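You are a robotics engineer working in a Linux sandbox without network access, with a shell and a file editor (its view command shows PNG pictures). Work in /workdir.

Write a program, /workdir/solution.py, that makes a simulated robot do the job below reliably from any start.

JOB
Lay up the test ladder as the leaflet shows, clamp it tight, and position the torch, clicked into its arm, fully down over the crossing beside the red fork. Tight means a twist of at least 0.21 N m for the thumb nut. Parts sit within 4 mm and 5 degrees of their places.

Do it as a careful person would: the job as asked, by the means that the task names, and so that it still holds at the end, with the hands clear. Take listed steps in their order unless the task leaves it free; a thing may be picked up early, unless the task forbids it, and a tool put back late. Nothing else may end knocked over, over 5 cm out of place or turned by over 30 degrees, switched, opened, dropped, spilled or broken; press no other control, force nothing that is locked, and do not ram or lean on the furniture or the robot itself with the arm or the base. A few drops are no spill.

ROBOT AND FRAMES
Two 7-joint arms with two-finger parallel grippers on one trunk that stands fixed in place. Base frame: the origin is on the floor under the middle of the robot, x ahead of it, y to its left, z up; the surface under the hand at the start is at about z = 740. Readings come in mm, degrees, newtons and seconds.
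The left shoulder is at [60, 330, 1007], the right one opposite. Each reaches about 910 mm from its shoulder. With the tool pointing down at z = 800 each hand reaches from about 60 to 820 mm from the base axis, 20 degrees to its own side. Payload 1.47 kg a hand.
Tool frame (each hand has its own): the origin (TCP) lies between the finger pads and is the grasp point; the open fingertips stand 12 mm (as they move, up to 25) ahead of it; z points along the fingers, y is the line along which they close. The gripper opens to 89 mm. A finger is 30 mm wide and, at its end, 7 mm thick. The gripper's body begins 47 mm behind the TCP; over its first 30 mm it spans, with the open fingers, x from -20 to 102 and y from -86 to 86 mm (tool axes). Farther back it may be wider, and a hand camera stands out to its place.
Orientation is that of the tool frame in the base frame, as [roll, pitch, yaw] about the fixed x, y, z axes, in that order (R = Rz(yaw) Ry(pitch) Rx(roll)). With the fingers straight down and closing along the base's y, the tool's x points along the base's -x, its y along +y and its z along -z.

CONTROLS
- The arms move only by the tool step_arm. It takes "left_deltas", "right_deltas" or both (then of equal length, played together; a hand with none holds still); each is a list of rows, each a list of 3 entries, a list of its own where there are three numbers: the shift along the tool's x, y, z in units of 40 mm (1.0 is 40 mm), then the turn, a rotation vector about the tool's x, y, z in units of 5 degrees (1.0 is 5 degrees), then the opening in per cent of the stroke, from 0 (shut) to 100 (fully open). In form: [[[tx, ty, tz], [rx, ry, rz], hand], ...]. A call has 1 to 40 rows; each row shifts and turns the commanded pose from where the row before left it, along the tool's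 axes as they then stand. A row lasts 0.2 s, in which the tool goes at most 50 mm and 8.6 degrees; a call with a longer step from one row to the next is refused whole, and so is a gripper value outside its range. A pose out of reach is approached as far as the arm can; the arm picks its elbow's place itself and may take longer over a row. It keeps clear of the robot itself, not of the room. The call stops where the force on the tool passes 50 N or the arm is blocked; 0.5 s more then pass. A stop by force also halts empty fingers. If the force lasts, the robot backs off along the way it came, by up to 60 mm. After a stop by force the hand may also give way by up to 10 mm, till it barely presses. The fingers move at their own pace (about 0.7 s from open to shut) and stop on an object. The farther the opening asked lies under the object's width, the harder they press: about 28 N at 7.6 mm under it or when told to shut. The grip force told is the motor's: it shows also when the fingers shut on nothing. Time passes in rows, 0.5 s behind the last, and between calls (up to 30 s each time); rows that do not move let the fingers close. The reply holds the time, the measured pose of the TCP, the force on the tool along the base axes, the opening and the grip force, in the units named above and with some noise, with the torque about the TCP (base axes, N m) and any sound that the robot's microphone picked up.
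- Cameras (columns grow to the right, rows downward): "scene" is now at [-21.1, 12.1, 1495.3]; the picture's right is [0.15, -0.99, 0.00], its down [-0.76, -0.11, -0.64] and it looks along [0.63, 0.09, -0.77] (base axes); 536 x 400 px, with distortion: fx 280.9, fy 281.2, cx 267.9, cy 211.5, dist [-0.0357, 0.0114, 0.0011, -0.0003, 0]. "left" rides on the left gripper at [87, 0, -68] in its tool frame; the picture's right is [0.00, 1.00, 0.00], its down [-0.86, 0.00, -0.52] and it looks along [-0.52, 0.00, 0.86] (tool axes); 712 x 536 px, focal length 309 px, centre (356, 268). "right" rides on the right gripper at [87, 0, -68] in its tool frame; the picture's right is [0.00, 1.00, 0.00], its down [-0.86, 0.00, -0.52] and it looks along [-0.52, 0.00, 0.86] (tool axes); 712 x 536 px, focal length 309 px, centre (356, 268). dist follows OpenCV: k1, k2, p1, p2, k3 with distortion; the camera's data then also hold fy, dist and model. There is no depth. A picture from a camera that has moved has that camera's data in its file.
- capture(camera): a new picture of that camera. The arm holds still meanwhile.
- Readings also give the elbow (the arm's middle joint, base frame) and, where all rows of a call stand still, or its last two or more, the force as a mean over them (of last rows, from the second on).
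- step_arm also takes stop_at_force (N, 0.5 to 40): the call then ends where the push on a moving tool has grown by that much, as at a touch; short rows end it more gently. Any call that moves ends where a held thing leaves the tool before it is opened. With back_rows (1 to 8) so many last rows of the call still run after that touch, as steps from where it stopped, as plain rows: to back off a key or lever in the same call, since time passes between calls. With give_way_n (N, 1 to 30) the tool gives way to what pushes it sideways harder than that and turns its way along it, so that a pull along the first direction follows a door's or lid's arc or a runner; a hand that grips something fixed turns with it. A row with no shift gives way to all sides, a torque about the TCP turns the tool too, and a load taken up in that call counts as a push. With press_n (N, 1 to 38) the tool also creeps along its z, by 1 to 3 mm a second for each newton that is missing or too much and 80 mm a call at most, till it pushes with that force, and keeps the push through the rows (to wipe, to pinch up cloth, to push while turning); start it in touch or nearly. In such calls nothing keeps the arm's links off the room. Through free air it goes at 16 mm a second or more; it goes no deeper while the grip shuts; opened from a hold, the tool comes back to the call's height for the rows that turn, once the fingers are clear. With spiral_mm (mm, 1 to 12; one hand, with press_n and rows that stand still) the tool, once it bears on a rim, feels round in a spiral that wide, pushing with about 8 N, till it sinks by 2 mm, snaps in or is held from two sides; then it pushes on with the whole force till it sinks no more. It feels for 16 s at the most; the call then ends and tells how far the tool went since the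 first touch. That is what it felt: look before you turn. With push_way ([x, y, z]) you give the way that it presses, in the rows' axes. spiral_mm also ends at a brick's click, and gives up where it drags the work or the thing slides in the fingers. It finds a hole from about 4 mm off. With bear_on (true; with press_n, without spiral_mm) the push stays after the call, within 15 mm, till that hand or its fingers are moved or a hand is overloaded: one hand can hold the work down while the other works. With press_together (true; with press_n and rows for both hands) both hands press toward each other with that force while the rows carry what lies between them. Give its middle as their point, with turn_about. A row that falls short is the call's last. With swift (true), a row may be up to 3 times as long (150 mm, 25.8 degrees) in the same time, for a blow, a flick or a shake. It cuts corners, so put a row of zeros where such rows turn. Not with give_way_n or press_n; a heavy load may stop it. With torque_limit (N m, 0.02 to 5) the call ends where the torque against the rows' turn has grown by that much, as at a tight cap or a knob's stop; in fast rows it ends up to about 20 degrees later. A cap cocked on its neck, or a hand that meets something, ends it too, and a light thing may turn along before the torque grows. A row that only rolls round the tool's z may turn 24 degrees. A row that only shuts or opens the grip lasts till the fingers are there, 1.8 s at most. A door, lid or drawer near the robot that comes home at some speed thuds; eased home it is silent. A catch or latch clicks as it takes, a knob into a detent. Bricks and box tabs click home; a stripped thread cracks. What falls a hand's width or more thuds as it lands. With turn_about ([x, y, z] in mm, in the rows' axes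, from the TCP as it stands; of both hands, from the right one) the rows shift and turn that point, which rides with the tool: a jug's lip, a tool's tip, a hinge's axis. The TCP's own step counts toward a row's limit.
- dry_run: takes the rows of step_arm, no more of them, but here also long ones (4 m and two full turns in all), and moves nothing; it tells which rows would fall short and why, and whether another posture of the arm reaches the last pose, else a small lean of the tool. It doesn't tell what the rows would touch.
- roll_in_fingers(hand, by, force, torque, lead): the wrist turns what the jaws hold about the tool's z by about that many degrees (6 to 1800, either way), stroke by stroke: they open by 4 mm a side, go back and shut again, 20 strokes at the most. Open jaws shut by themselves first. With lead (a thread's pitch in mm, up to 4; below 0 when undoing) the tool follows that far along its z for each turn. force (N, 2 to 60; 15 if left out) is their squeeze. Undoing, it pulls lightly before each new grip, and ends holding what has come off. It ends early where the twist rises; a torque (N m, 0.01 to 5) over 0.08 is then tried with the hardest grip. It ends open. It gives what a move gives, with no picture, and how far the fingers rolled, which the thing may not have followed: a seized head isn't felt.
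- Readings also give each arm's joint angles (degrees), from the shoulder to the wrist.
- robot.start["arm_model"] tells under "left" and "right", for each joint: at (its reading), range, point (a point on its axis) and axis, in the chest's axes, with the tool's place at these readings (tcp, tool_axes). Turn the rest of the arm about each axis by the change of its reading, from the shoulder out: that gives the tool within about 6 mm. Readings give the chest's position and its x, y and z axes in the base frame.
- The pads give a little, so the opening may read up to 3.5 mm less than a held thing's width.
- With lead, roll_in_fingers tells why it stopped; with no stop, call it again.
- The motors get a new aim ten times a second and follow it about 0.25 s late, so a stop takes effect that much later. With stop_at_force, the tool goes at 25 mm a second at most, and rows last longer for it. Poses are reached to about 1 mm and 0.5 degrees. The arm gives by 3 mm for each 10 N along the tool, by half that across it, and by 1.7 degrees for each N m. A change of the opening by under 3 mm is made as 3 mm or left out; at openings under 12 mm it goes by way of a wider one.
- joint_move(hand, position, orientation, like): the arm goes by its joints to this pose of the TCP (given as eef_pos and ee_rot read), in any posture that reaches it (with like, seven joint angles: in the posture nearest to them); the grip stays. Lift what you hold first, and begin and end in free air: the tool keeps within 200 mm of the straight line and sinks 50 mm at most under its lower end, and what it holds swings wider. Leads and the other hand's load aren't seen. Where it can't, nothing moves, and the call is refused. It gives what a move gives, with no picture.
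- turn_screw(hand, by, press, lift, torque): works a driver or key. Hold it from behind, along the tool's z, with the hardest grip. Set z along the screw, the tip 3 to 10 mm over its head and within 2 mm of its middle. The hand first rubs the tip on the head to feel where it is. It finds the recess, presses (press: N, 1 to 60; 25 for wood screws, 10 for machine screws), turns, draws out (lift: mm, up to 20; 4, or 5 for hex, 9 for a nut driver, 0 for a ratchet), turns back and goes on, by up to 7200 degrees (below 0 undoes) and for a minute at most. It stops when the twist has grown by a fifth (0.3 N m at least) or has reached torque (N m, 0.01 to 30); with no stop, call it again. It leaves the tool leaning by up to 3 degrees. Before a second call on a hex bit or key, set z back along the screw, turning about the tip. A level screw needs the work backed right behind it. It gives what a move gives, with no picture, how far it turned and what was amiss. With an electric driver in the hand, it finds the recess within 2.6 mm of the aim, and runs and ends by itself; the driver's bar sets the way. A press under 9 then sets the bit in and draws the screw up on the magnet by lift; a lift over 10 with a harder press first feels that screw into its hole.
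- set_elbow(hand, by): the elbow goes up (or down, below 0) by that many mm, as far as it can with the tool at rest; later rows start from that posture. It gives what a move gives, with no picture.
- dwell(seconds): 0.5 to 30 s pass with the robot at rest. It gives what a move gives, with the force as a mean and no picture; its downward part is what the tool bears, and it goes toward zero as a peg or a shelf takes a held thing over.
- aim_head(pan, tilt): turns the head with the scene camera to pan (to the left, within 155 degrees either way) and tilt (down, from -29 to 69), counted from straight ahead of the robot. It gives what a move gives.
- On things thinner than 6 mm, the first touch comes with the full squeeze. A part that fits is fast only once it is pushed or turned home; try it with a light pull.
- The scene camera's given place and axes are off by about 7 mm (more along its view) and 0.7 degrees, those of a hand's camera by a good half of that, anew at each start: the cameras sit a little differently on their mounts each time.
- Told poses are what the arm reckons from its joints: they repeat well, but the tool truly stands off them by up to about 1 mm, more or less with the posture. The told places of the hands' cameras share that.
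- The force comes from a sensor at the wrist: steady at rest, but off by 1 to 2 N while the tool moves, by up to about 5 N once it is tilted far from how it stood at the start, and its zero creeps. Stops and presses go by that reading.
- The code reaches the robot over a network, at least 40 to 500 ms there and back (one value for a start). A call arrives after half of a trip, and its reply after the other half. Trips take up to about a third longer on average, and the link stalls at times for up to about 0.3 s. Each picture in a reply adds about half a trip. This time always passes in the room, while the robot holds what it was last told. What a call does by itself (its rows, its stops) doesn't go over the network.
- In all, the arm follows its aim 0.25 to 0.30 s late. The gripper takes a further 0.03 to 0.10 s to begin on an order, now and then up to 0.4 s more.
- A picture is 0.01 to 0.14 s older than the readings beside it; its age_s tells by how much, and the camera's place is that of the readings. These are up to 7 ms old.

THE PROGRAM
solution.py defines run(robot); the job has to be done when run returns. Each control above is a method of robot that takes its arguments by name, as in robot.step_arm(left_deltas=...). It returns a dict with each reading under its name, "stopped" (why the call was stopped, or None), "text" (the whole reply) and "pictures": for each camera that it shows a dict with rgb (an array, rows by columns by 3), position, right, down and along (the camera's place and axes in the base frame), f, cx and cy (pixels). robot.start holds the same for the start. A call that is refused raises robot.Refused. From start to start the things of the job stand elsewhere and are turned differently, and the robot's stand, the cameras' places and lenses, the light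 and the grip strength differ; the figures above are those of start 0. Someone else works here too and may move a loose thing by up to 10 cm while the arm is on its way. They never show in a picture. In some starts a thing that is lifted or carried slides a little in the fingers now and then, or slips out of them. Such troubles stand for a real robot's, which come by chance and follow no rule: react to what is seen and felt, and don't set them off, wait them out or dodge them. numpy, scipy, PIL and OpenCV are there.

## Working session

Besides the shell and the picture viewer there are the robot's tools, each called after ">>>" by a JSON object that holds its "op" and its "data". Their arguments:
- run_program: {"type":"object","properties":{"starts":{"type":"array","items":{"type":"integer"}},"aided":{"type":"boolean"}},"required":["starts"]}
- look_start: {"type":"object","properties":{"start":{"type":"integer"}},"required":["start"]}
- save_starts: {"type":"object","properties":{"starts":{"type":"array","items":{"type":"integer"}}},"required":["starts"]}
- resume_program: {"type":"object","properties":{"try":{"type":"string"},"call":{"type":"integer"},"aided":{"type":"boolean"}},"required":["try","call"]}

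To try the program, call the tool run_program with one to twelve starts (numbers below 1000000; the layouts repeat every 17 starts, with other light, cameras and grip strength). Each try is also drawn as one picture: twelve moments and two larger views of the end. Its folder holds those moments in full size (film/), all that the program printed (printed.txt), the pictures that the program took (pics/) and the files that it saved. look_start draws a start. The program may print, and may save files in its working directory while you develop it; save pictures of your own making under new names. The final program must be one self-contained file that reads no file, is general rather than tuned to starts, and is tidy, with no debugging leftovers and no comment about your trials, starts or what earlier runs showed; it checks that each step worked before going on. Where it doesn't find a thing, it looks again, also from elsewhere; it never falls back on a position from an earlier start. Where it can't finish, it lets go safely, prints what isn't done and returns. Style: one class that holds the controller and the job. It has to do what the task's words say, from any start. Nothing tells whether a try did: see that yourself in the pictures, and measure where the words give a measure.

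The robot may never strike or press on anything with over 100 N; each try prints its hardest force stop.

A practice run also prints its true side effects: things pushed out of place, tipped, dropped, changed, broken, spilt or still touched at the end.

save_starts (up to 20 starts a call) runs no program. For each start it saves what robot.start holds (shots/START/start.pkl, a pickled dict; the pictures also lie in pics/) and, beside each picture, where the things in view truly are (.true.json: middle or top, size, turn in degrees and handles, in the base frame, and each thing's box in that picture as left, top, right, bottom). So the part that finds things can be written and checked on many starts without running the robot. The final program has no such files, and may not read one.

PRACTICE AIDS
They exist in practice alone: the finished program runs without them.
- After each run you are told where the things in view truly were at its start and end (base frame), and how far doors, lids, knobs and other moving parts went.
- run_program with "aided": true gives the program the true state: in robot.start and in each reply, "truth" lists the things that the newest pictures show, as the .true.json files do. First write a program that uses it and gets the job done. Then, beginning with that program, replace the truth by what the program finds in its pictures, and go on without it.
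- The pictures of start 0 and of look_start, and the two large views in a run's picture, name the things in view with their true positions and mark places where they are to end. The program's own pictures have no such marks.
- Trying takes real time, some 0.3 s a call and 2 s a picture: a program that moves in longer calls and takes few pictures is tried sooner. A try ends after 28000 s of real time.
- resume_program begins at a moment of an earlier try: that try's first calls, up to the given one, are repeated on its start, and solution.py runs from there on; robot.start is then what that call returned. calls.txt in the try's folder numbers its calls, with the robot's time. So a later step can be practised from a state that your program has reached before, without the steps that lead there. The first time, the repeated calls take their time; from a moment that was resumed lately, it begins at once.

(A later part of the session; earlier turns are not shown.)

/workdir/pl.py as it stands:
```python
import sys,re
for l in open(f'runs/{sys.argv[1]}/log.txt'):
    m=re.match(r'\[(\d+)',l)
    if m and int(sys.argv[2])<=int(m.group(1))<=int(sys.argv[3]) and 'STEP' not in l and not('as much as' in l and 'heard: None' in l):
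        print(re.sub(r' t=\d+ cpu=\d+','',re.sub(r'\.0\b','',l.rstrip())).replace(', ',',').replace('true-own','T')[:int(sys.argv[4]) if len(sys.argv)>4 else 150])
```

```bash
cd /workdir && cat src/h_handle.py src/f_find.py
```

```text
    # ------------------------------------------------------------ handling

    def holds(self, hand, width):
        return width - 4.5 < self.gap(hand) < width + 2.5

    def let_go(self, hand, gap):
        """Open the fingers and draw them back."""
        self.load = None
        self.set_gap(hand, gap)
        self.feel(hand, raised(1.5, self.aim(hand)) @ shift(0, 0, -HOVER), 10)
        self.settle(hand)

    def hover(self, hand, stance):
        self.gaps[hand] = stance.gap
        self.travel(hand, raised(1.5, stance.tool) @ shift(0, 0, -HOVER), stance.tool)

    def grip(self, hand, stance, width):
        """Go in from hovering and shut the fingers on something of this width."""
        if self.feel(hand, stance.tool) < 3.5:
            self.set_gap(hand, 0)
        if self.gaps[hand] or not self.holds(hand, width):
            self.failures.append((hand, stance.tool))
            self.let_go(hand, stance.gap)
            raise RuntimeError("a grip missed")

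    def approach(self, plan):
        """Measure the part from close by and hover over it; returns the plan made anew, or None."""
        hand, part, seat = plan.hand, plan.part, plan.part.seat
        views = [self.look_across(hand, part, plan.pick.tool)]
        self.hover(hand, plan.pick)
        if not self.confirm(part, views + [self.look(hand)]) or part.seat is not seat:
            return None
        plan = self.plan(part, plan.goal, plan.final, [hand], plan.own and self.improvise(part, [hand]))
        if plan:
            ends = [raised(stance.lift, stance.tool) for stance in (plan.pick, plan.put)]
            if not self.route(hand, *ends, part.kind.width, self.world(part), Record(kind=part.kind, held=plan.held)):
                self.failures += [(hand, plan.pick.tool), (hand, plan.put.tool)]
                raise RuntimeError(f"there is no clear way for a {part.kind.name}")
            self.hover(hand, plan.pick)
        return plan

    def take(self, plan):
        hand, part = plan.hand, plan.part
        self.grip(hand, plan.pick, part.kind.width)
        held = plan.held.copy()
        held[[0, 2], 3] = apply(np.linalg.inv(self.pose(hand)), part.pose[:3, 3])[[0, 2]]
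        self.forget(part)
        self.load = Record(part=part, kind=part.kind, held=held, plan=plan, returned=False)
        if self.feel(hand, raised(plan.pick.lift, self.aim(hand)), 15) > 4:
            self.failures.append((hand, plan.pick.tool))
            raise RuntimeError(f"a {part.kind.name} is stuck")

    def set_down(self, hand, stance, pose):
        """Leave the load at this pose, and see where it has come to lie."""
        part = self.load.part
        part.pose, part.seat = pose, seat_near(part.kind, pose, TOLERANCE)[0]
        self.parts.append(part)
        self.let_go(hand, stance.gap)
        self.check(hand, part)

    def ease_in(self, hand, kind, tool, enough):
        """Help a part that bears on the rim of its seat to find its way in, till the tool is down to this height."""
        if kind in (PIN, NUT):
            return self.spiral(hand)
        axis, force = (X, 5) if kind is TORCH else ((tool @ self.load.held)[:3, 2], 9)
        for lengthwise, sideways in ((0, 0), (4, 0), (-4, 0), (0, 4), (0, -4), (8, 0), (-8, 0), (12, 0), (-12, 0)):
            goal, above = shift(*lengthwise * axis + sideways * np.cross(Z, axis)) @ tool, raised(4, self.aim(hand))
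            stops = [above, raised(above[2, 3] - goal[2, 3], goal)]
            self.play(hand, self.path(hand, self.aim(hand), stops, 4.0), stop_at_force=12)
            self.feel(hand, raised(-1, goal), force)
            if self.pose(hand)[2, 3] < enough:
                break

    def deliver(self, plan):
        """Bring the load to its goal."""
        hand, kind = plan.hand, plan.part.kind
        tool = plan.put.tool @ plan.held @ np.linalg.inv(self.load.held)
        self.travel(hand, raised(plan.put.lift, tool), plan.put.tool)
        self.feel(hand, raised(-1, tool))
        drop = (plan.put.tool @ plan.held - plan.goal)[2, 3]
        enough = tool[2, 3] + max(2.5, kind.leeway - drop)
        if plan.final and self.pose(hand)[2, 3] > enough:
            self.ease_in(hand, kind, tool, enough)
        if plan.final and self.pose(hand)[2, 3] > enough + 1:
            self.failures.append((hand, plan.put.tool))
            self.feel(hand, raised(plan.put.lift, self.aim(hand)), 15)
            raise RuntimeError(f"a {kind.name} would not go into its seat")
        if plan.final and kind is TORCH:
            self.click_in(hand)
            self.set_down(hand, plan.put, raised(TORCH_UP - RING_UP, ring_pose(*self.setting, self.sunk)))
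        else:
            self.set_down(hand, plan.put, plan.goal)

    def carry_out(self, plan):
        plan = self.approach(plan)
        if plan:
            self.take(plan)
            self.deliver(plan)

    def check(self, hand, part):
        """Measure a part that the hand has just left."""
        self.confirm(part, [self.look(hand), self.look_across(hand, part, self.pose(hand) @ shift(0, 0, HOVER))])

    def put_back(self):
        """After a setback, take the load back to where it lay, or else straight down; if it is gone, note where."""
        load, hand, pick = self.load, self.load.plan.hand, self.load.plan.pick
        if not self.holds(hand, load.kind.width):
            self.clues.append((*apply(self.pose(hand), load.held[:3, 3])[:2], PLATE))
            self.inspected = None
            return self.let_go(hand, pick.gap)
        if not load.returned and np.linalg.norm((self.aim(hand) - pick.tool)[:2, 3]) > 5:
            load.returned = True
            self.travel(hand, raised(pick.lift, pick.tool), pick.tool)
        lowest = apply(self.aim(hand) @ load.held, load.kind.points)[:, 2].min()
        self.feel(hand, raised(BENCH - lowest - 1, self.aim(hand)), 7)
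        self.set_down(hand, pick, self.pose(hand) @ load.held)

    # ------------------------------------------------------------ making room

    def work_on(self, parts, planner):
        """Carry out what the planner finds for these parts. Failing that, look for them anew, and then make room."""
        plan, doubted, self.doubted = planner(), self.doubted, False
        if plan:
            self.carry_out(plan)
        elif doubted:
            self.make_room(parts, planner)
        else:
            self.doubted = True
            for part in parts:
                self.lose(part)

    def make_room(self, parts, planner):
        """Move what is in the way of these parts, or get them out into the open, by the gentlest means that will do."""
        def plucking(kinds=(PIN, NUT)):
            return first_of(self.plan_pluck(part) for part in parts if part.kind in kinds)

        def nudging(**manner):
            return first_of(self.plan_nudge(part, **manner) for part in parts + blockers)

        blockers = list(self.blockers(parts, planner))
        plan = (first_of(map(self.plan_aside, blockers)) or self.swing_aside(planner) or nudging(gripping=True)
                or plucking() or self.swing_aside(plucking) or nudging(gripping=False)
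                or plucking(BENT) or nudging(gripping=False, anywhere=True))
        if not plan:
            raise RuntimeError(f"a {parts[0].kind.name} cannot be moved")
        if hasattr(plan, "way"):
            self.nudge(plan)
        else:
            self.carry_out(plan)

    def blockers(self, parts, planner):
        """The loose parts near these without which the planner would find a way."""
        near = bundle([solid for part in parts for solid in placed(part.pose, part.kind.solids)])
        for other in self.parts:
            origin = other.pose
            if other.seat is None and not any(other is part for part in parts) \
                    and clearance(apply(origin, other.kind.points), near, 90) < 90:
                other.pose = raised(-500, origin)
                helps, other.pose = planner(), origin
                if helps:
                    yield other

    def swing_aside(self, planner):
        """Set the stand so that the planner finds a way, and return that; None if no setting helps."""
        before = self.setting
        for setting in SPARE_SETTINGS:
            self.note_stand(setting, self.sunk)
            helps = planner()
            self.note_stand(before, self.sunk)
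            if helps:
                self.set_stand(setting, 4)
                return planner()
        return None

    def nudge(self, plan):
        """Slide a part along the bench; it is looked for afterwards."""
        hand, part = plan.hand, plan.part
        self.hover(hand, plan)
        self.failures.append((hand, plan.tool))
        self.lose(part)
        if plan.gap:
            self.grip(hand, plan, part.kind.width)
            self.feel(hand, shift(*plan.way + 1.5 * Z) @ self.aim(hand), 12)
        elif self.feel(hand, raised(-5, plan.tool), 3) < 15:
            poses = self.path(hand, self.aim(hand), [shift(*plan.way) @ self.aim(hand)], 4.0)
            self.play(hand, poses, press_n=9 if part.kind in BENT else 4, push_way=self.down(hand))
            self.aims[hand] = self.told_pose(hand)
            self.feel(hand, raised(4, self.aim(hand)), 10)
        self.clues[-1] = self.clues[-1] + plan.way / 2
        self.let_go(hand, plan.gap)

    # ------------------------------------------------------------ clamping

    def tighten(self, nut):
        """Screw down a nut that sits on its stud."""
        world, best = self.world(nut), None
        pose = shift(*nut.seat[:2, 3], nut.pose[2, 3])
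        for hand, spin in product(self.hands, SPINS):
            tool = pose @ spin @ NUT.grips[0]
            strokes = np.array([raised(height, tool) @ turn(Z, angle) for height, angle in product((0, HOVER), range(-60, 61, 15))])
            cost = (60 * self.posture(hand, strokes).strain.max() + 5 * (hand in self.parked)
                    - min(self.rooms(hand, strokes, apply(shift(0, 0, -12), self.hand_points(NUT.gaps[0])), world)))
            if not best or cost < best.cost:
                best = Record(cost=cost, hand=hand, tool=tool, gap=NUT.gaps[0])
        hand, stopped = best.hand, None
        self.hover(hand, best)
        self.grip(hand, best, NUT.width)
        while not stopped and self.pose(hand)[2, 3] > best.tool[2, 3] - 11:
            stopped = self.call("roll_in_fingers", hand=hand, by=1800, lead=THREAD_PITCH, torque=NUT_TORQUE)
        self.aims[hand] = self.told_pose(hand)
        nut.pose = raised(self.pose(hand)[2, 3] - best.tool[2, 3], pose)
        self.let_go(hand, NUT.gaps[0])
        self.check(hand, nut)
        if "twist" not in (stopped or "") or nut.seat is None or nut.pose[2, 3] > nut.seat[2, 3] + 3:
            raise RuntimeError("a nut did not come tight")
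        self.tight.append(nut.seat)

    # ------------------------------------------------------------ the torch and its stand

    def note_stand(self, setting, sunk):
        self.setting, self.sunk = setting, float(np.clip(sunk, 0, CARRIAGE_TRAVEL))
        self.stand = stand_solids(*setting, self.sunk)

    def ring_offset(self, setting):
        """How far the ring is from where this setting would bring it."""
        return np.linalg.norm((ring_pose(*setting) - ring_pose(*self.setting))[:3, 3])

    def drag(self, setting, torch=None):
        """Swing the mast and slide the boom, by the ring or by the torch in it, which is pressed home if need be."""
        width, height = (TORCH.width, 46) if torch else (RING_WIDTH, -12)
        before, best, points = self.setting, None, self.hand_points(width + 17)
        count = int(max(abs(setting - before) / (3, 6))) + 2
        rings = np.array([ring_pose(*between, self.sunk) for between in np.linspace(before, setting, count)])
        worlds = []
        for end in (setting, before):
            self.note_stand(end, self.sunk)
            worlds.append(self.world(torch))
        for hand, flip, lean in product(self.hands, (0, 180), both_ways(15, 30)):
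            tools = rings @ shift(0, 0, height) @ turn(Y, 180 + lean) @ turn(Z, flip) @ shift(0, 0, 6 - fingertip(width))
            arm = self.posture(hand, np.concatenate([tools, tools @ shift(0, 0, -HOVER)]))
            room = min(min(self.rooms(hand, tool, points, world)) for tool, world in zip(tools[[-1, 0], None], worlds))
            cost = 60 * arm.strain.max() + 0.3 * abs(lean) + 99 * (room < 2 or np.ptp(arm.roll) > 180)
            cost += self.taboo(hand, tools[0])
            if not best or cost < best.cost:
                best = Record(cost=cost, hand=hand, tool=tools[0], tools=tools, gap=width + 17)
        hand = best.hand
        self.hover(hand, best)
        self.grip(hand, best, width)
        stopped = self.play(hand, np.array([*best.tools[1:], best.tools[-1]]))
        if torch and not (self.clicked and self.sunk > CARRIAGE_TRAVEL - 2):
            self.press_home(hand)
        self.steer(hand, best.tools[-1])
        self.note_stand(stand_setting((self.pose(hand) @ np.linalg.inv(best.tool) @ rings[0])[:3, 3]), self.sunk)
        if torch:
            torch.pose = raised(TORCH_UP - RING_UP, ring_pose(*self.setting, self.sunk))
        self.let_go(hand, best.gap)
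        if torch:
            self.check(hand, torch)
        if stopped:
            raise RuntimeError(f"the stand would not move: {stopped}")

    def set_stand(self, setting, within=1.5):
        """Bring the empty ring to this setting."""
        for _ in range(5):
            place = [ring_pose(*self.setting, self.sunk)[:3, 3]]
            views = self.survey(place)
            if not (self.measure_ring(views) or self.measure_ring(self.survey(place, views))):
                raise RuntimeError("the torch ring was not found")
            if self.ring_offset(setting) < within:
                return
            self.drag(setting)
        raise RuntimeError("the stand could not be set")

    def click_in(self, hand):
        """Click the torch into the ring in which it stands, and lower it over the crossing."""
        here = self.pose(hand)
        self.press_home(hand)
        self.steer(hand, shift(*CROSSING - ring_pose(*self.setting)[:3, 3]) @ here)
        self.note_stand(stand_setting((ring_pose(*self.setting) + self.pose(hand) - here)[:3, 3]), self.sunk)

    def press_home(self, hand):
        """Press on the torch till the carriage is at its stop, and harder if it hasn't clicked yet."""
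        for force in (17, 25, 33):
            self.feel(hand, raised(-70, self.aim(hand)), force)
            if self.clicked:
                break
        self.note_stand(self.setting, CARRIAGE_TRAVEL)

    # ------------------------------------------------------------ finding the parts

    def find_leaflet(self, views):
        guess, self.leaflet = self.leaflet, []
        score, pose = match_leaflet([self.prepare(view) for view in views])
        self.leaflet = leaflet_solids(pose, 226) if score > 20 else guess
        for view in views:
            self.prepare(view)

    def cover(self, views, *left_out):
        """Note in the views what the known parts hide, but for those left out."""
        for view in views:
            view.depth, view.tint = view.bare
            hide_behind(view, self.loose_solids(*left_out))
        return views

    def measure(self, views, guesses, *left_out):
        """The part that fits the views best, starting from guesses of its kind and pose."""
        kind, pose = guesses[0]
        sights = apply(pose, spine(kind, kind.half * np.array([0.6, -0.6] if kind.half > 50 else [0])))
        chosen = zip_longest(*(best_views(views, point, 5 - len(sights)) for point in sights))
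        views = list({id(view): view for view in chain(*chosen) if view}.values())
        if not views:
            return Record(kind=kind, pose=pose, seat=None, score=0.0)
        ground, others = bundle(self.fixtures), bundle(self.fixtures + self.stand + self.loose_solids(*left_out))

        def tried(kind, pose, reaches, count=None, **wishes):
            pose, score = fit(views[:count], kind, pose, reaches, **wishes)
            sunk = max(-clearance(apply(pose, kind.body), ground, 2), BENCH - apply(pose, kind.points)[:, 2].min())
            seat = seat_near(kind, pose, TOLERANCE)[0]
            afloat = clearance(apply(pose, kind.points), others, 15) if seat is None else 0
            score -= 0.05 * max(0, sunk - 1.5) + 0.02 * max(0, afloat - 1.5)
            score -= 0.25 * wrong_side_up(views[:count], pose) if kind is NUT else 0
            return Record(kind=kind, pose=pose, seat=seat, score=score)

        def refined(kind, pose):
            if kind.half < 50 or kind is TORCH:
                return tried(kind, pose, (4, 2.5, 1.5, 1.5))
            pose, filled = slide(views, kind, fit(views, kind, pose, (5, 3))[0])
            part = tried(kind, pose, (4, 3, 2, 1.5))
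            part.score *= ramp(filled, 0.3, 0.8)
            return part

        rough = sorted((tried(kind, pose, (10, 7, 4), 4) for kind, pose in guesses), key=lambda part: -part.score)
        best = max((refined(part.kind, part.pose) for part in rough[:4]), key=lambda part: part.score)
        tidy = [(best.kind, *found) for found in tidy_poses(best.kind, best.pose)]
        if len(guesses) == 1 and misplacement(kind, pose, best.pose) > 2:
            tidy += [(kind, *found) for found in tidy_poses(kind, pose)]
        for kind, pose, spread in tidy:
            part = tried(kind, pose, (4, 2.5, 1.5, 1.5), spread=spread)
            part.score += 0.1 if len(views) > 1 else 0.2
            best = max(best, part, key=lambda part: part.score)
        best.score *= 1.0 if len(views) > 1 else 0.8
        return best

    def missing(self, kind):
        return sum(count for other, count in STOCK if other is kind) - sum(part.kind is kind for part in self.parts)

    def candidates(self, views, colour, lift):
        """Fits of the missing parts wherever the views show this colour this high over the ground."""
        kinds = [kind for kind, _ in STOCK if kind.colour == colour and self.missing(kind)]
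        if not kinds:
            return []
        ground, wanted = ground_plan(lift), sum(map(self.missing, kinds))
        plan = colour_plan(views, colour, ground)
        if colour == "brass":
            guesses = [[(kind, shift(*ground[cell] - 8 * Z) @ pose) for kind in (PIN, NUT) for pose in kind.likely]
                       for cell in blob_peaks(plan, 2 * wanted + 2)]
        else:
            guesses = [[(kinds[0], shift(*ground[cell]) @ turn(Z, heading) @ pose) for pose in kinds[0].likely]
                       for cell, heading in footprint_peaks(plan, kinds[0], 2 * wanted + 2)]
        if colour == "red":
            guesses += [[(TORCH, pose)] for pose in (IN_HOLDER, ring_pose(*self.setting, self.sunk))]
        guesses += [[(kind, seat)] for kind in kinds for seat in self.free_seats(kind) if self.begun and lift < 10]
        parts = sorted((self.measure(views, group) for group in guesses), key=lambda part: -part.score)
        if parts and parts[0].kind.half > 50 and 0.25 < parts[0].score < 0.65:
            propped = [(parts[0].kind, raised(rise, parts[0].pose) @ turn(Z, roll) @ turn(X, pitch))
                       for rise, roll, pitch in product((0, 12), both_ways(40), both_ways(8))]
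            parts.append(self.measure(views, propped))
        return parts

    def detect(self, views):
        """Add to the known parts those missing ones that these views show, the surest first."""
        self.cover(views)
        for lift, needed in ((8, 0.65), (17, 0.6), (30, 0.6), (8, 0.5)):
            for colour in ("red", "blue", "rust", "dark", "silver", "brass"):
                for part in sorted(self.candidates(views, colour, lift), key=lambda part: -part.score):
                    if part.score > needed and self.missing(part.kind) and all(overlap(part, other) < 0.4 for other in self.parts):
                        self.parts.append(part)
                        for view in views:
                            hide_behind(view, placed(part.pose, part.kind.solids))

    def measure_ring(self, views):
        """Note how the stand is set, by where the views show its ring; False if they don't."""
        believed, self.stand = ring_pose(*self.setting, self.sunk), self.stand[:-1]
        views = self.cover([self.prepare(view) for view in best_views(views, believed[:3, 3] + 5 * Z)])
        for offsets in ([(0, 0, 0)], product((-40, -20, 0, 20, 40), (-40, -20, 0, 20, 40), (0, -25))):
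            fits = [fit(views, RING, shift(*offset) @ believed, (10, 6, 3, 2, 1.5), (15, 15, 8, 0.1, 0.1, 0.1))
                    for offset in offsets if len(views) > 1]
            pose, score = max(fits, key=lambda found: found[1], default=(believed, 0))
            if score > 0.5:
                break
        pose = pose if score > 0.5 else believed
        self.note_stand(stand_setting(pose[:3, 3]), RING_UP - pose[2, 3])
        for view in views:
            self.prepare(view)
        return score > 0.5
```

```bash
cd /workdir && cat src/f_track.py src/e_survey.py; python3 pl.py 033_start25 0 2000 260 | grep -v "^ *[0-9]* *step_arm\|capture\|dry_run" | awk '/long bar/{f=1} f' | head -120
```

```text
    def forget(self, part):
        self.parts = [other for other in self.parts if other is not part]

    def lose(self, part):
        """Count a part as missing; its place is a clue for the search."""
        self.forget(part)
        self.clues.append(part.pose[:3, 3])

    def confirm(self, part, views):
        """Measure a part anew. It is lost if the views, above all the last, don't show it near its place or in its seat."""
        views = self.cover([view for view in views if view], part)
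        found = self.measure(views, [(part.kind, part.pose)], part)
        edges = find_edges(views[-1], placed(found.pose, part.kind.shown), part.kind.colour, 5, 3, 4.0)
        unseated = part.seat is not None and found.seat is not part.seat
        if found.score < 0.5 or unseated or (len(edges.borne) > 15 and support([edges]) < 0.25):
            self.lose(part)
            return False
        part.pose, part.seat = found.pose, found.seat
        return True

    def complete(self):
        return not any(self.missing(kind) for kind, _ in STOCK)

    def review(self, views):
        """Look for missing parts. Loose ones that the views show well are measured anew, for they may have been knocked."""
        self.cover(views)
        for part in [part for part in self.parts if part.seat is None]:
            centre = part.pose[:3, 3]
            near = [view for view in best_views(views, centre) if np.linalg.norm(view.pose[:3, 3] - centre) < 320]
            if len(near) > 1:
                self.confirm(part, near[::-1])
        self.clues = []
        self.detect(views)

    def search_near(self):
        """Look for missing parts where they were last known to be."""
        clues, self.clues, views = self.clues, [], []
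        for _ in range(2):
            if clues and not self.complete():
                views = self.survey(clues, views)
                self.review(views)

    def search_bench(self, kind):
        """Go over the bench, ever more closely, till all parts of this kind are found."""
        for places in (LADDER_PLACES, SURVEY_PLACES, *(FURTHER_PLACES[k:k + 6] for k in range(0, len(FURTHER_PLACES), 6))):
            self.review(self.survey(places))
            if not self.missing(kind):
                return
        self.patience -= MOST_SETBACKS // 4
        raise RuntimeError(f"a {kind.name} was not found")

    def inspect(self):
        """Check that all that was laid up still lies in its seat. The rungs hide the dark bar, but they rest on it."""
        views = self.survey(LADDER_PLACES)
        for part in [part for part in self.parts if part.seat is not None and part.kind is not SHORT_BAR]:
            self.confirm(part, views)

    def survey(self, places, earlier=()):
        """Look at each place from two sides other than those of the earlier views; returns all the views."""
        views = list(earlier)
        for place in sorted(np.array(places, float), key=lambda place: self.hands.index(self.nearest_hands(place)[0])):
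            cameras, count = [view.pose[:3, 3] for view in best_views(earlier, place, 2)], len(views)
            for hand in np.repeat(self.nearest_hands(place), 2).tolist():
                view = len(views) < count + 2 and self.look_at(hand, place, 230, insist=0.6, apart_from=cameras)
                if view:
                    views.append(view)
                    cameras.append(view.pose[:3, 3])
        return views

    def look_across(self, hand, part, tool):
        """A near picture of a part along the line on which the tool closes, to go with the one from the tool."""
        centre, across = part.pose[:3, 3], unit(tool[:3, 1] * (1, 1, 0))
        across *= np.copysign(0.7, dot(across, centre - self.shoulder(hand)))
        return self.look_at(hand, centre, 150 + part.kind.half / 2, direction=across - Z, insist=0.8,
                            apart_from=[apply(tool, CAMERA - HOVER * Z)],
                            showing=apply(part.pose, spine(part.kind, (-part.kind.half, part.kind.half))))
[87] detect 26 views: torch[141,-150,838]z[0,-0,1]0.78 strap[-5,282,757]z[1,0,-0]0.98 long bar[30,421,759]z[-1,-0.04,0]0.77 short bar[-4,339,759]z[1,0,0]0.95 rung[-122,-404,756]z[0.02,-1,-0]0.99 rung[-153,-424,756]z[0.02,-1,0]0.99 rung[0,-408,756]z[-0.02,-1,-0
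[87] PLAN nut[4,-11,768]z[-0,0,1] ASIDE->[-172,80,748] r C54 [t0 g42 c0] [t0 g39 c1 d0]
[93] confirm nut[5,-11,769]z[0,-0,1] sc 0.89 moved 0.3 [90,93] T [-0.6,-1.4,-0.5] tilt 0 yaw 71
[98] took nut[5,-11,769]z[0,-0,1] ASIDE->[-172,80,748] r C1 [t0 g42 c0] [t0 g39 c1 d0] gap 29.1
[107] confirm nut[-172,81,749]z[-0,0,1] sc 0.88 moved 0.9 [104,107] T [-0.4,-2,-0.6] tilt 0 yaw 115
[107] PLAN pin[139,43,764]z[0.16,0.12,0.98]->[-0,115,767] l C14 [t12 g26 c4] [t0 g24 c2 d0]
[114] confirm pin[141,45,765]z[-0,-0,1] sc 0.67 moved 8.2 [111,114] T [0.1,-0.4,-0.4] tilt 0 yaw -90
[119] took pin[141,45,765]z[-0,-0,1]->[-0,115,767] l C3 [t0 g26 c0] [t0 g24 c3 d0] gap 14.1
[128] confirm pin[0,115,766]z[0,0,1]S sc 0.88 moved 0.8 [125,128] T [0.1,-0.1,0.1] tilt 0 yaw 37
[128] PLAN pin[106,-13,763]z[-0,0,1]->[-58,101,767] l C2 [t0 g26 c0] [t0 g24 c1 d0]
[134] confirm pin[106,-14,763]z[-0,0,1] sc 0.76 moved 1 [131,134] T [0.3,0.7,-0.7] tilt 0 yaw 33
[139] took pin[106,-14,763]z[-0,0,1]->[-58,101,767] l C1 [t0 g26 c0] [t0 g24 c1 d0] gap 14.1
[148] confirm pin[-58,101,767]z[0,0,1]S sc 0.86 moved 0.1 [145,148] T [0.5,-0.2,-0.5] tilt 0 yaw 21
[148] PLAN pin[175,-52,763]z[0,-0,1]->[-0,-115,767] l C8 [t12 g26 c3] [t12 g24 c3 d0]
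[154] confirm pin[176,-53,763]z[0,0,1] sc 0.85 moved 0.2 [151,154] T [-0.3,0.5,-0.8] tilt 0 yaw -120
[159] took pin[176,-53,763]z[0,0,1]->[-0,-115,767] l C7 [t12 g26 c2] [t12 g24 c3 d0] gap 13.4
[168] confirm pin[-0,-116,767]z[0,0,1]S sc 0.87 moved 0.6 [165,168] T [0.6,0.5,-0.1] tilt 0 yaw -149
[168] PLAN pin[155,-263,763]z[-0,0,1]->[-58,-101,767] r C51 [t24 g26 c35] [t24 g24 c5 d0]
[175] confirm pin[155,-264,763]z[0,0,1] sc 0.88 moved 0.3 [172,175] T [-0.2,-0.7,0.5] tilt 0 yaw 124
[180] took pin[155,-264,763]z[0,0,1]->[-58,-101,767] r C33 [t24 g26 c24] [t24 g24 c5 d0] gap 14.1
[180] route right [158,-259,797] [-63,-98,814] 2.0s 4
[189] confirm pin[-58,-101,768]z[-0,0,1]S sc 0.98 moved 1.2 [186,189] T [-0.3,-1.2,-0.6] tilt 0 yaw -141
[189] PLAN long bar[30,421,759]z[-1,-0.04,0]->[29,0,767] l C43 [t26 g28 c6] [t0 g19 c29 d0]
[197] confirm long bar[24,421,760]z[-1,-0.03,-0.01] sc 0.78 moved 6.6 [194,197] T [5.6,0.3,-1.1] tilt 25 yaw -178
[202] took long bar[24,421,760]z[-1,-0.03,-0.01]->[29,0,767] l C34 [t23 g28 c5] [t0 g19 c29 d0] gap 14.4
[206] felt short 8.5 at [29,0,793] F [-0.5,0.4,-2.6]
[212] lose long bar[29,0,767]z[0,-1,0]S
[212] NOT CONFIRMED long bar[29,0,767]z[0,-1,0]S sc 0.84 moved 17.3 [209,212] T [-0.5,0.7,-0.3] tilt 19 yaw -89
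[219] detect 2 views: long bar[28,-0,768]z[0,-1,-0]S0.93 missing {}
[219] PLAN short bar[-4,339,759]z[1,0,0]->[-61,0,767] l C26 [t0 g28 c1] [t0 g19 c25 d0]
[225] confirm short bar[-5,340,759]z[1,-0,0] sc 0.95 moved 0.7 [222,225] T [0.6,0.2,-0.6] tilt 0 yaw 0
[230] took short bar[-5,340,759]z[1,-0,0]->[-61,0,767] l C25 [t0 g28 c0] [t0 g19 c24 d0] gap 14.4
[240] confirm short bar[-61,0,766]z[-0,-1,-0]S sc 0.87 moved 1 [237,240] T [0.1,-1.5,0.4] tilt 0 yaw -90
[240] PLAN rung[0,-408,756]z[-0.02,-1,-0]->[-35,129,778] r C15 [t0 g22 c3] [t10 g18 c4 d0]
[248] confirm rung[0,-408,758]z[-0.02,-1,0] sc 0.93 moved 1.8 [244,248] T [-0.1,-0.5,-0.9] tilt 0 yaw -1
[254] took rung[0,-408,758]z[-0.02,-1,0]->[-35,129,778] r C3 [t0 g22 c0] [t10 g18 c3 d0] gap 8
[259] felt short 13.8 at [-33,126,809] F [-0.6,-0.3,1.7]
[262] felt short 7.1 at [-32,126,802] F [1.4,-2.1,8.4]
[262] EASED 12.7 -> 5.5
[268] lose rung[-35,129,778]z[0.96,0.28,0]S
[268] NOT CONFIRMED rung[-35,129,778]z[0.96,0.28,0]S sc 0.81 moved 18.1 [265,268] T [1.7,-0.1,-2.1] tilt 10 yaw 106
[276] confirm nut[-172,81,748]z[-0,0,1] sc 0.91 moved 0.6 [273,276] T [0.4,-1,-0.8] tilt 0 yaw 115
[276] detect 2 views: rung[-35,129,781]z[0.96,0.28,-0]S0.81 missing {}
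[276] PLAN rung[-122,-404,756]z[0.02,-1,-0]->[-25,87,778] r C14 [t10 g22 c4] [t0 g18 c2 d0]
[284] confirm rung[-121,-405,756]z[0.02,-1,-0] sc 0.98 moved 1.3 [281,284] T [-0.7,0.3,1] tilt 0 yaw 1
[289] took rung[-121,-405,756]z[0.02,-1,-0]->[-25,87,778] r C6 [t10 g22 c3] [t0 g18 c3 d0] gap 8.3
[293] felt short 5.7 at [-24,87,801] F [0.1,-0.5,0.8]
[299] lose rung[-25,87,778]z[0.98,0.19,0]S
[299] NOT CONFIRMED rung[-25,87,778]z[0.98,0.19,0]S sc 0.77 moved 12.7 [296,299] T [0.4,-1,-1.1] tilt 7 yaw -79
[306] confirm nut[-172,81,749]z[-0,0,1] sc 0.91 moved 0.1 [303,306] T [0.4,-1,-0.8] tilt 0 yaw 115
[306] detect 2 views: rung[-25,88,780]z[0.98,0.19,0]S0.83 missing {}
[306] PLAN rung[-82,-412,756]z[0.15,-0.99,-0]->[-35,-129,778] r C17 [t5 g22 c4] [t10 g18 c5 d0]
[313] confirm rung[-82,-412,758]z[0.15,-0.99,0] sc 0.92 moved 2.2 [310,313] T [0,-1.1,-1.1] tilt 0 yaw 8
[318] took rung[-82,-412,758]z[0.15,-0.99,0]->[-35,-129,778] r C3 [t5 g22 c1] [t10 g18 c2 d0] gap 8
[322] felt short 3.4 at [-34,-126,799] F [-0.6,-0.6,1.3]
[328] lose rung[-35,-129,778]z[0.96,-0.28,0]S
[328] NOT CONFIRMED rung[-35,-129,778]z[0.96,-0.28,0]S sc 0.84 moved 7.5 [325,328] T [-0.1,-0.9,-0.8] tilt 5 yaw 74
[334] detect 2 views: rung[-35,-129,780]z[0.96,-0.28,0]S0.86 missing {}
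[334] PLAN rung[40,-413,758]z[0.01,-1,0]->[-18,44,778] r C1 [t0 g22 c0] [t0 g18 c0 d0]
[340] confirm rung[39,-413,758]z[0.01,-1,-0] sc 0.92 moved 0.7 [337,340] T [-0.5,-1.2,-1] tilt 0 yaw 1
[345] took rung[39,-413,758]z[0.01,-1,-0]->[-18,44,778] r C1 [t0 g22 c0] [t0 g18 c1 d0] gap 8
[349] felt short 6 at [-18,44,801] F [-0.6,-0.9,1.5]
[355] confirm rung[-18,44,781]z[1,0.1,0]S sc 0.86 moved 3.6 [352,355] T [1.3,-1.3,-1.6] tilt 5 yaw 96
[355] PLAN rung[-40,-420,758]z[-0.01,-1,0]->[-25,-87,778] r C5 [t5 g22 c4] [t0 g18 c2 d0]
[361] confirm rung[-40,-420,758]z[-0.01,-1,0] sc 0.94 moved 0.5 [358,361] T [-0.7,-1.2,-0.9] tilt 0 yaw 0
[366] took rung[-40,-420,758]z[-0.01,-1,0]->[-25,-87,778] r C3 [t5 g22 c2] [t0 g18 c1 d0] gap 8
[370] felt short 3.1 at [-25,-87,799] F [-0.4,-0.5,0.3]
[376] confirm rung[-24,-86,780]z[0.98,-0.19,0]S sc 0.93 moved 1.7 [373,376] T [0.2,-1,-0.3] tilt 1 yaw 79
[376] PLAN rung[-153,-424,756]z[0.02,-1,0]->[-16,0,778] r C17 [t15 g22 c12] [t0 g18 c1 d0]
[385] confirm rung[-153,-424,758]z[0.02,-1,0] sc 0.93 moved 1.9 [380,385] T [-0.4,-0.9,-0.7] tilt 0 yaw 1
[390] took rung[-153,-424,758]z[0.02,-1,0]->[-16,0,778] r C16 [t30 g22 c10] [t0 g18 c3 d0] gap 8.3
[394] felt short 2.7 at [-36,-0,798] F [-0.2,-0.6,0.8]
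[400] confirm rung[-16,-0,780]z[1,0,0]S sc 0.87 moved 2.5 [397,400] T [1.2,-1,-1.4] tilt 46 yaw 91
[400] PLAN rung[170,-421,744]z[0.4,-0.92,0]->[-18,-44,778] r C8 [t0 g22 c1] [t0 g18 c1 d0]
[406] confirm rung[171,-420,744]z[0.4,-0.92,0] sc 0.96 moved 1 [403,406] T [-1.7,-1.3,0.8] tilt 0 yaw 23
[411] took rung[171,-420,744]z[0.4,-0.92,0]->[-18,-44,778] r C7 [t0 g22 c0] [t0 g18 c0 d0] gap 8
[420] confirm rung[-18,-43,780]z[1,-0.1,0]S sc 0.91 moved 2 [417,420] T [0.2,-1.1,-0.8] tilt 1 yaw 84
[435] confirm pin[1,115,767]z[-0,-0,1]S sc 0.89 moved 1 [425,428,432,435] T [-0.8,-1.7,0.1] tilt 0 yaw 35
[435] confirm pin[-59,101,768]z[0,-0,1]S sc 0.87 moved 0.9 [425,428,432,435] T [0.9,-1,-0.8] tilt 0 yaw 21
[435] confirm pin[-0,-115,768]z[-0,0,1]S sc 0.92 moved 1.4 [425,428,432,435] T [0,-1,-0.6] tilt 0 yaw -145
[435] confirm pin[-58,-101,767]z[0,0,1]S sc 0.87 moved 0.7 [425,428,432,435] T [0,-1.5,-0.1] tilt 0 yaw -141
[435] lose long bar[28,-0,768]z[0,-1,-0]S
[435] NOT CONFIRMED long bar[28,-0,768]z[0,-1,-0]S sc 0.86 moved 17.3 [425,428,432,435] T [-0.4,-1.2,-0.2] tilt 19 yaw -89
[435] confirm rung[-34,127,780]z[0.96,0.28,-0]S sc 0.74 moved 1.9 [425,428,432,435] T [-0.7,-3.2,3.4] tilt 10 yaw 104
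[435] confirm rung[-25,87,781]z[0.98,0.19,-0]S sc 0.84 moved 2.1 [425,428,432,435] T [-0.5,-1.8,0.4] tilt 7 yaw -79
[435] confirm rung[-35,-129,779]z[0.96,-0.28,0]S sc 0.90 moved 2 [425,428,432,435] T [-1.2,-0.3,1.8] tilt 4 yaw 73
[435] confirm rung[-18,44,781]z[1,0.1,0]S sc 0.86 moved 0.7 [425,428,432,435] T [0.3,-1.1,-0.9] tilt 5 yaw 96
[435] confirm rung[-24,-86,779]z[0.98,-0.19,0]S sc 0.84 moved 0.3 [425,428,432,435] T [-0.1,-1,-0.2] tilt 1 yaw 79
[435] confirm rung[-16,-0,780]z[1,0,0]S sc 0.74 moved 0.6 [425,428,432,435] T [1.2,-1,-0.9] tilt 46 yaw 91
[435] confirm rung[-18,-43,779]z[1,-0.09,0]S sc 0.83 moved 1 [425,428,432,435] T [0.2,-1.5,0.2] tilt 1 yaw 84
[442] detect 2 views: long bar[28,6,768]z[0.01,-1,-0.03]0.86 missing {}
[442] PLAN rung[-25,87,781]z[0.98,0.19,-0]S ASIDE->[-92,380,744] l C83 [t0 g22 c1] [t5 g18 c2 d0]
[448] confirm rung[-24,86,780]z[0.98,0.19,0]S sc 0.69 moved 1.7 [445,448] T [-0.4,0,1.6] tilt 7 yaw -79
[453] took rung[-24,86,780]z[0.98,0.19,0]S ASIDE->[-92,380,744] l C11 [t0 g22 c0] [t5 g18 c2 d0] gap 8
[462] confirm rung[-94,379,744]z[0.01,-1,0] sc 0.99 moved 2.3 [459,462] T [0.6,-0.2,-0.5] tilt 0 yaw 0
[462] PLAN rung[-18,44,781]z[1,0.1,0]S ASIDE->[-60,400,744] l C87 [t0 g22 c1] [t5 g18 c2 d0]
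[468] confirm rung[-18,44,779]z[1,0.1,0]S sc 0.86 moved 1.5 [465,468] T [0.5,0.3,0] tilt 5 yaw 96
[473] took rung[-18,44,779]z[1,0.1,0]S ASIDE->[-60,400,744] l C11 [t0 g22 c0] [t5 g18 c2 d0] gap 8
[482] confirm rung[-60,401,744]z[-0,-1,0] sc 1.02 moved 0.8 [479,482] T [-0.2,0,-0.5] tilt 0 yaw 180
[482] PLAN rung[-34,127,780]z[0.96,0.28,-0]S ASIDE->[68,400,744] l C86 [t0 g22 c1] [t0 g18 c1 d0]
[488] lose rung[-34,127,780]z[0.96,0.28,-0]S
[488] NOT CONFIRMED rung[-34,127,780]z[0.96,0.28,-0]S sc 0.41 moved 14.3 [485,488] T [0.1,0,0.2] tilt 10 yaw 104
[494] detect 2 views: rung[-34,125,784]z[0.97,0.22,0.11]0.78 missing {}
[494] PLAN rung[-34,125,784]z[0.97,0.22,0.11] ASIDE->[68,400,744] l C87 [t8 g22 c3] [t0 g18 c1 d0]
[500] confirm rung[-34,125,783]z[0.97,0.23,0.13] sc 0.70 moved 2.2 [497,500] T [-0.9,-0.3,0.6] tilt 10 yaw 104
[505] took rung[-34,125,783]z[0.97,0.23,0.13] ASIDE->[68,400,744] l C8 [t9 g22 c2] [t0 g18 c0 d0] gap 8
[514] confirm rung[68,400,744]z[0.5,0.87,-0] sc 0.98 moved 0.6 [511,514] T [-0.1,-0.7,-0.7] tilt 0 yaw 150
[514] PLAN rung[-16,-0,780]z[1,0,0]S ASIDE->[20,-480,744] r C101 [t0 g22 c2] [t0 g12 c7 d0]
[521] confirm rung[-16,0,779]z[1,0,0]S sc 0.87 moved 1 [518,521] T [1.2,-1.2,0.1] tilt 46 yaw 91
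[526] took rung[-16,0,779]z[1,0,0]S ASIDE->[20,-480,744] r C13 [t0 g22 c0] [t0 g12 c7 d0] gap 8
[536] confirm rung[21,-479,746]z[1,-0,0] sc 0.93 moved 2.3 [533,536] T [-0.9,-0.8,-0.9] tilt 45 yaw 90
[536] PLAN rung[-24,-86,779]z[0.98,-0.19,0]S ASIDE->[-76,-520,744] r C91 [t0 g22 c2] [t5 g18 c3 d0]
[542] confirm rung[-23,-86,780]z[0.98,-0.19,0]S sc 0.86 moved 0.5 [539,542] T [-0.6,-0.9,-0.4] tilt 1 yaw 79
[547] took rung[-23,-86,780]z[0.98,-0.19,0]S ASIDE->[-76,-520,744] r C13 [t0 g22 c0] [t5 g18 c4 d0] gap 8
[552] felt short 2.6 at [-74,-522,769] F [0.4,-0.6,0.5]
[559] confirm rung[-75,-519,746]z[1,0,0] sc 0.91 moved 2.6 [555,559] T [-0.8,-1,-0.9] tilt 0 yaw 90
[559] PLAN rung[-18,-43,779]z[1,-0.09,0]S ASIDE->[-76,-560,744] r C95 [t0 g22 c2] [t5 g18 c2 d0]
[565] confirm rung[-18,-43,779]z[1,-0.1,0]S sc 0.86 moved 0.3 [562,565] T [0.2,-1.3,0.1] tilt 1 yaw 84
[570] took rung[-18,-43,779]z[1,-0.1,0]S ASIDE->[-76,-560,744] r C12 [t0 g22 c0] [t5 g18 c2 d0] gap 8
[582] confirm rung[-75,-559,746]z[1,-0,0] sc 0.92 moved 2.3 [578,582] T [-1.1,-0.9,-0.5] tilt 0 yaw 90
```

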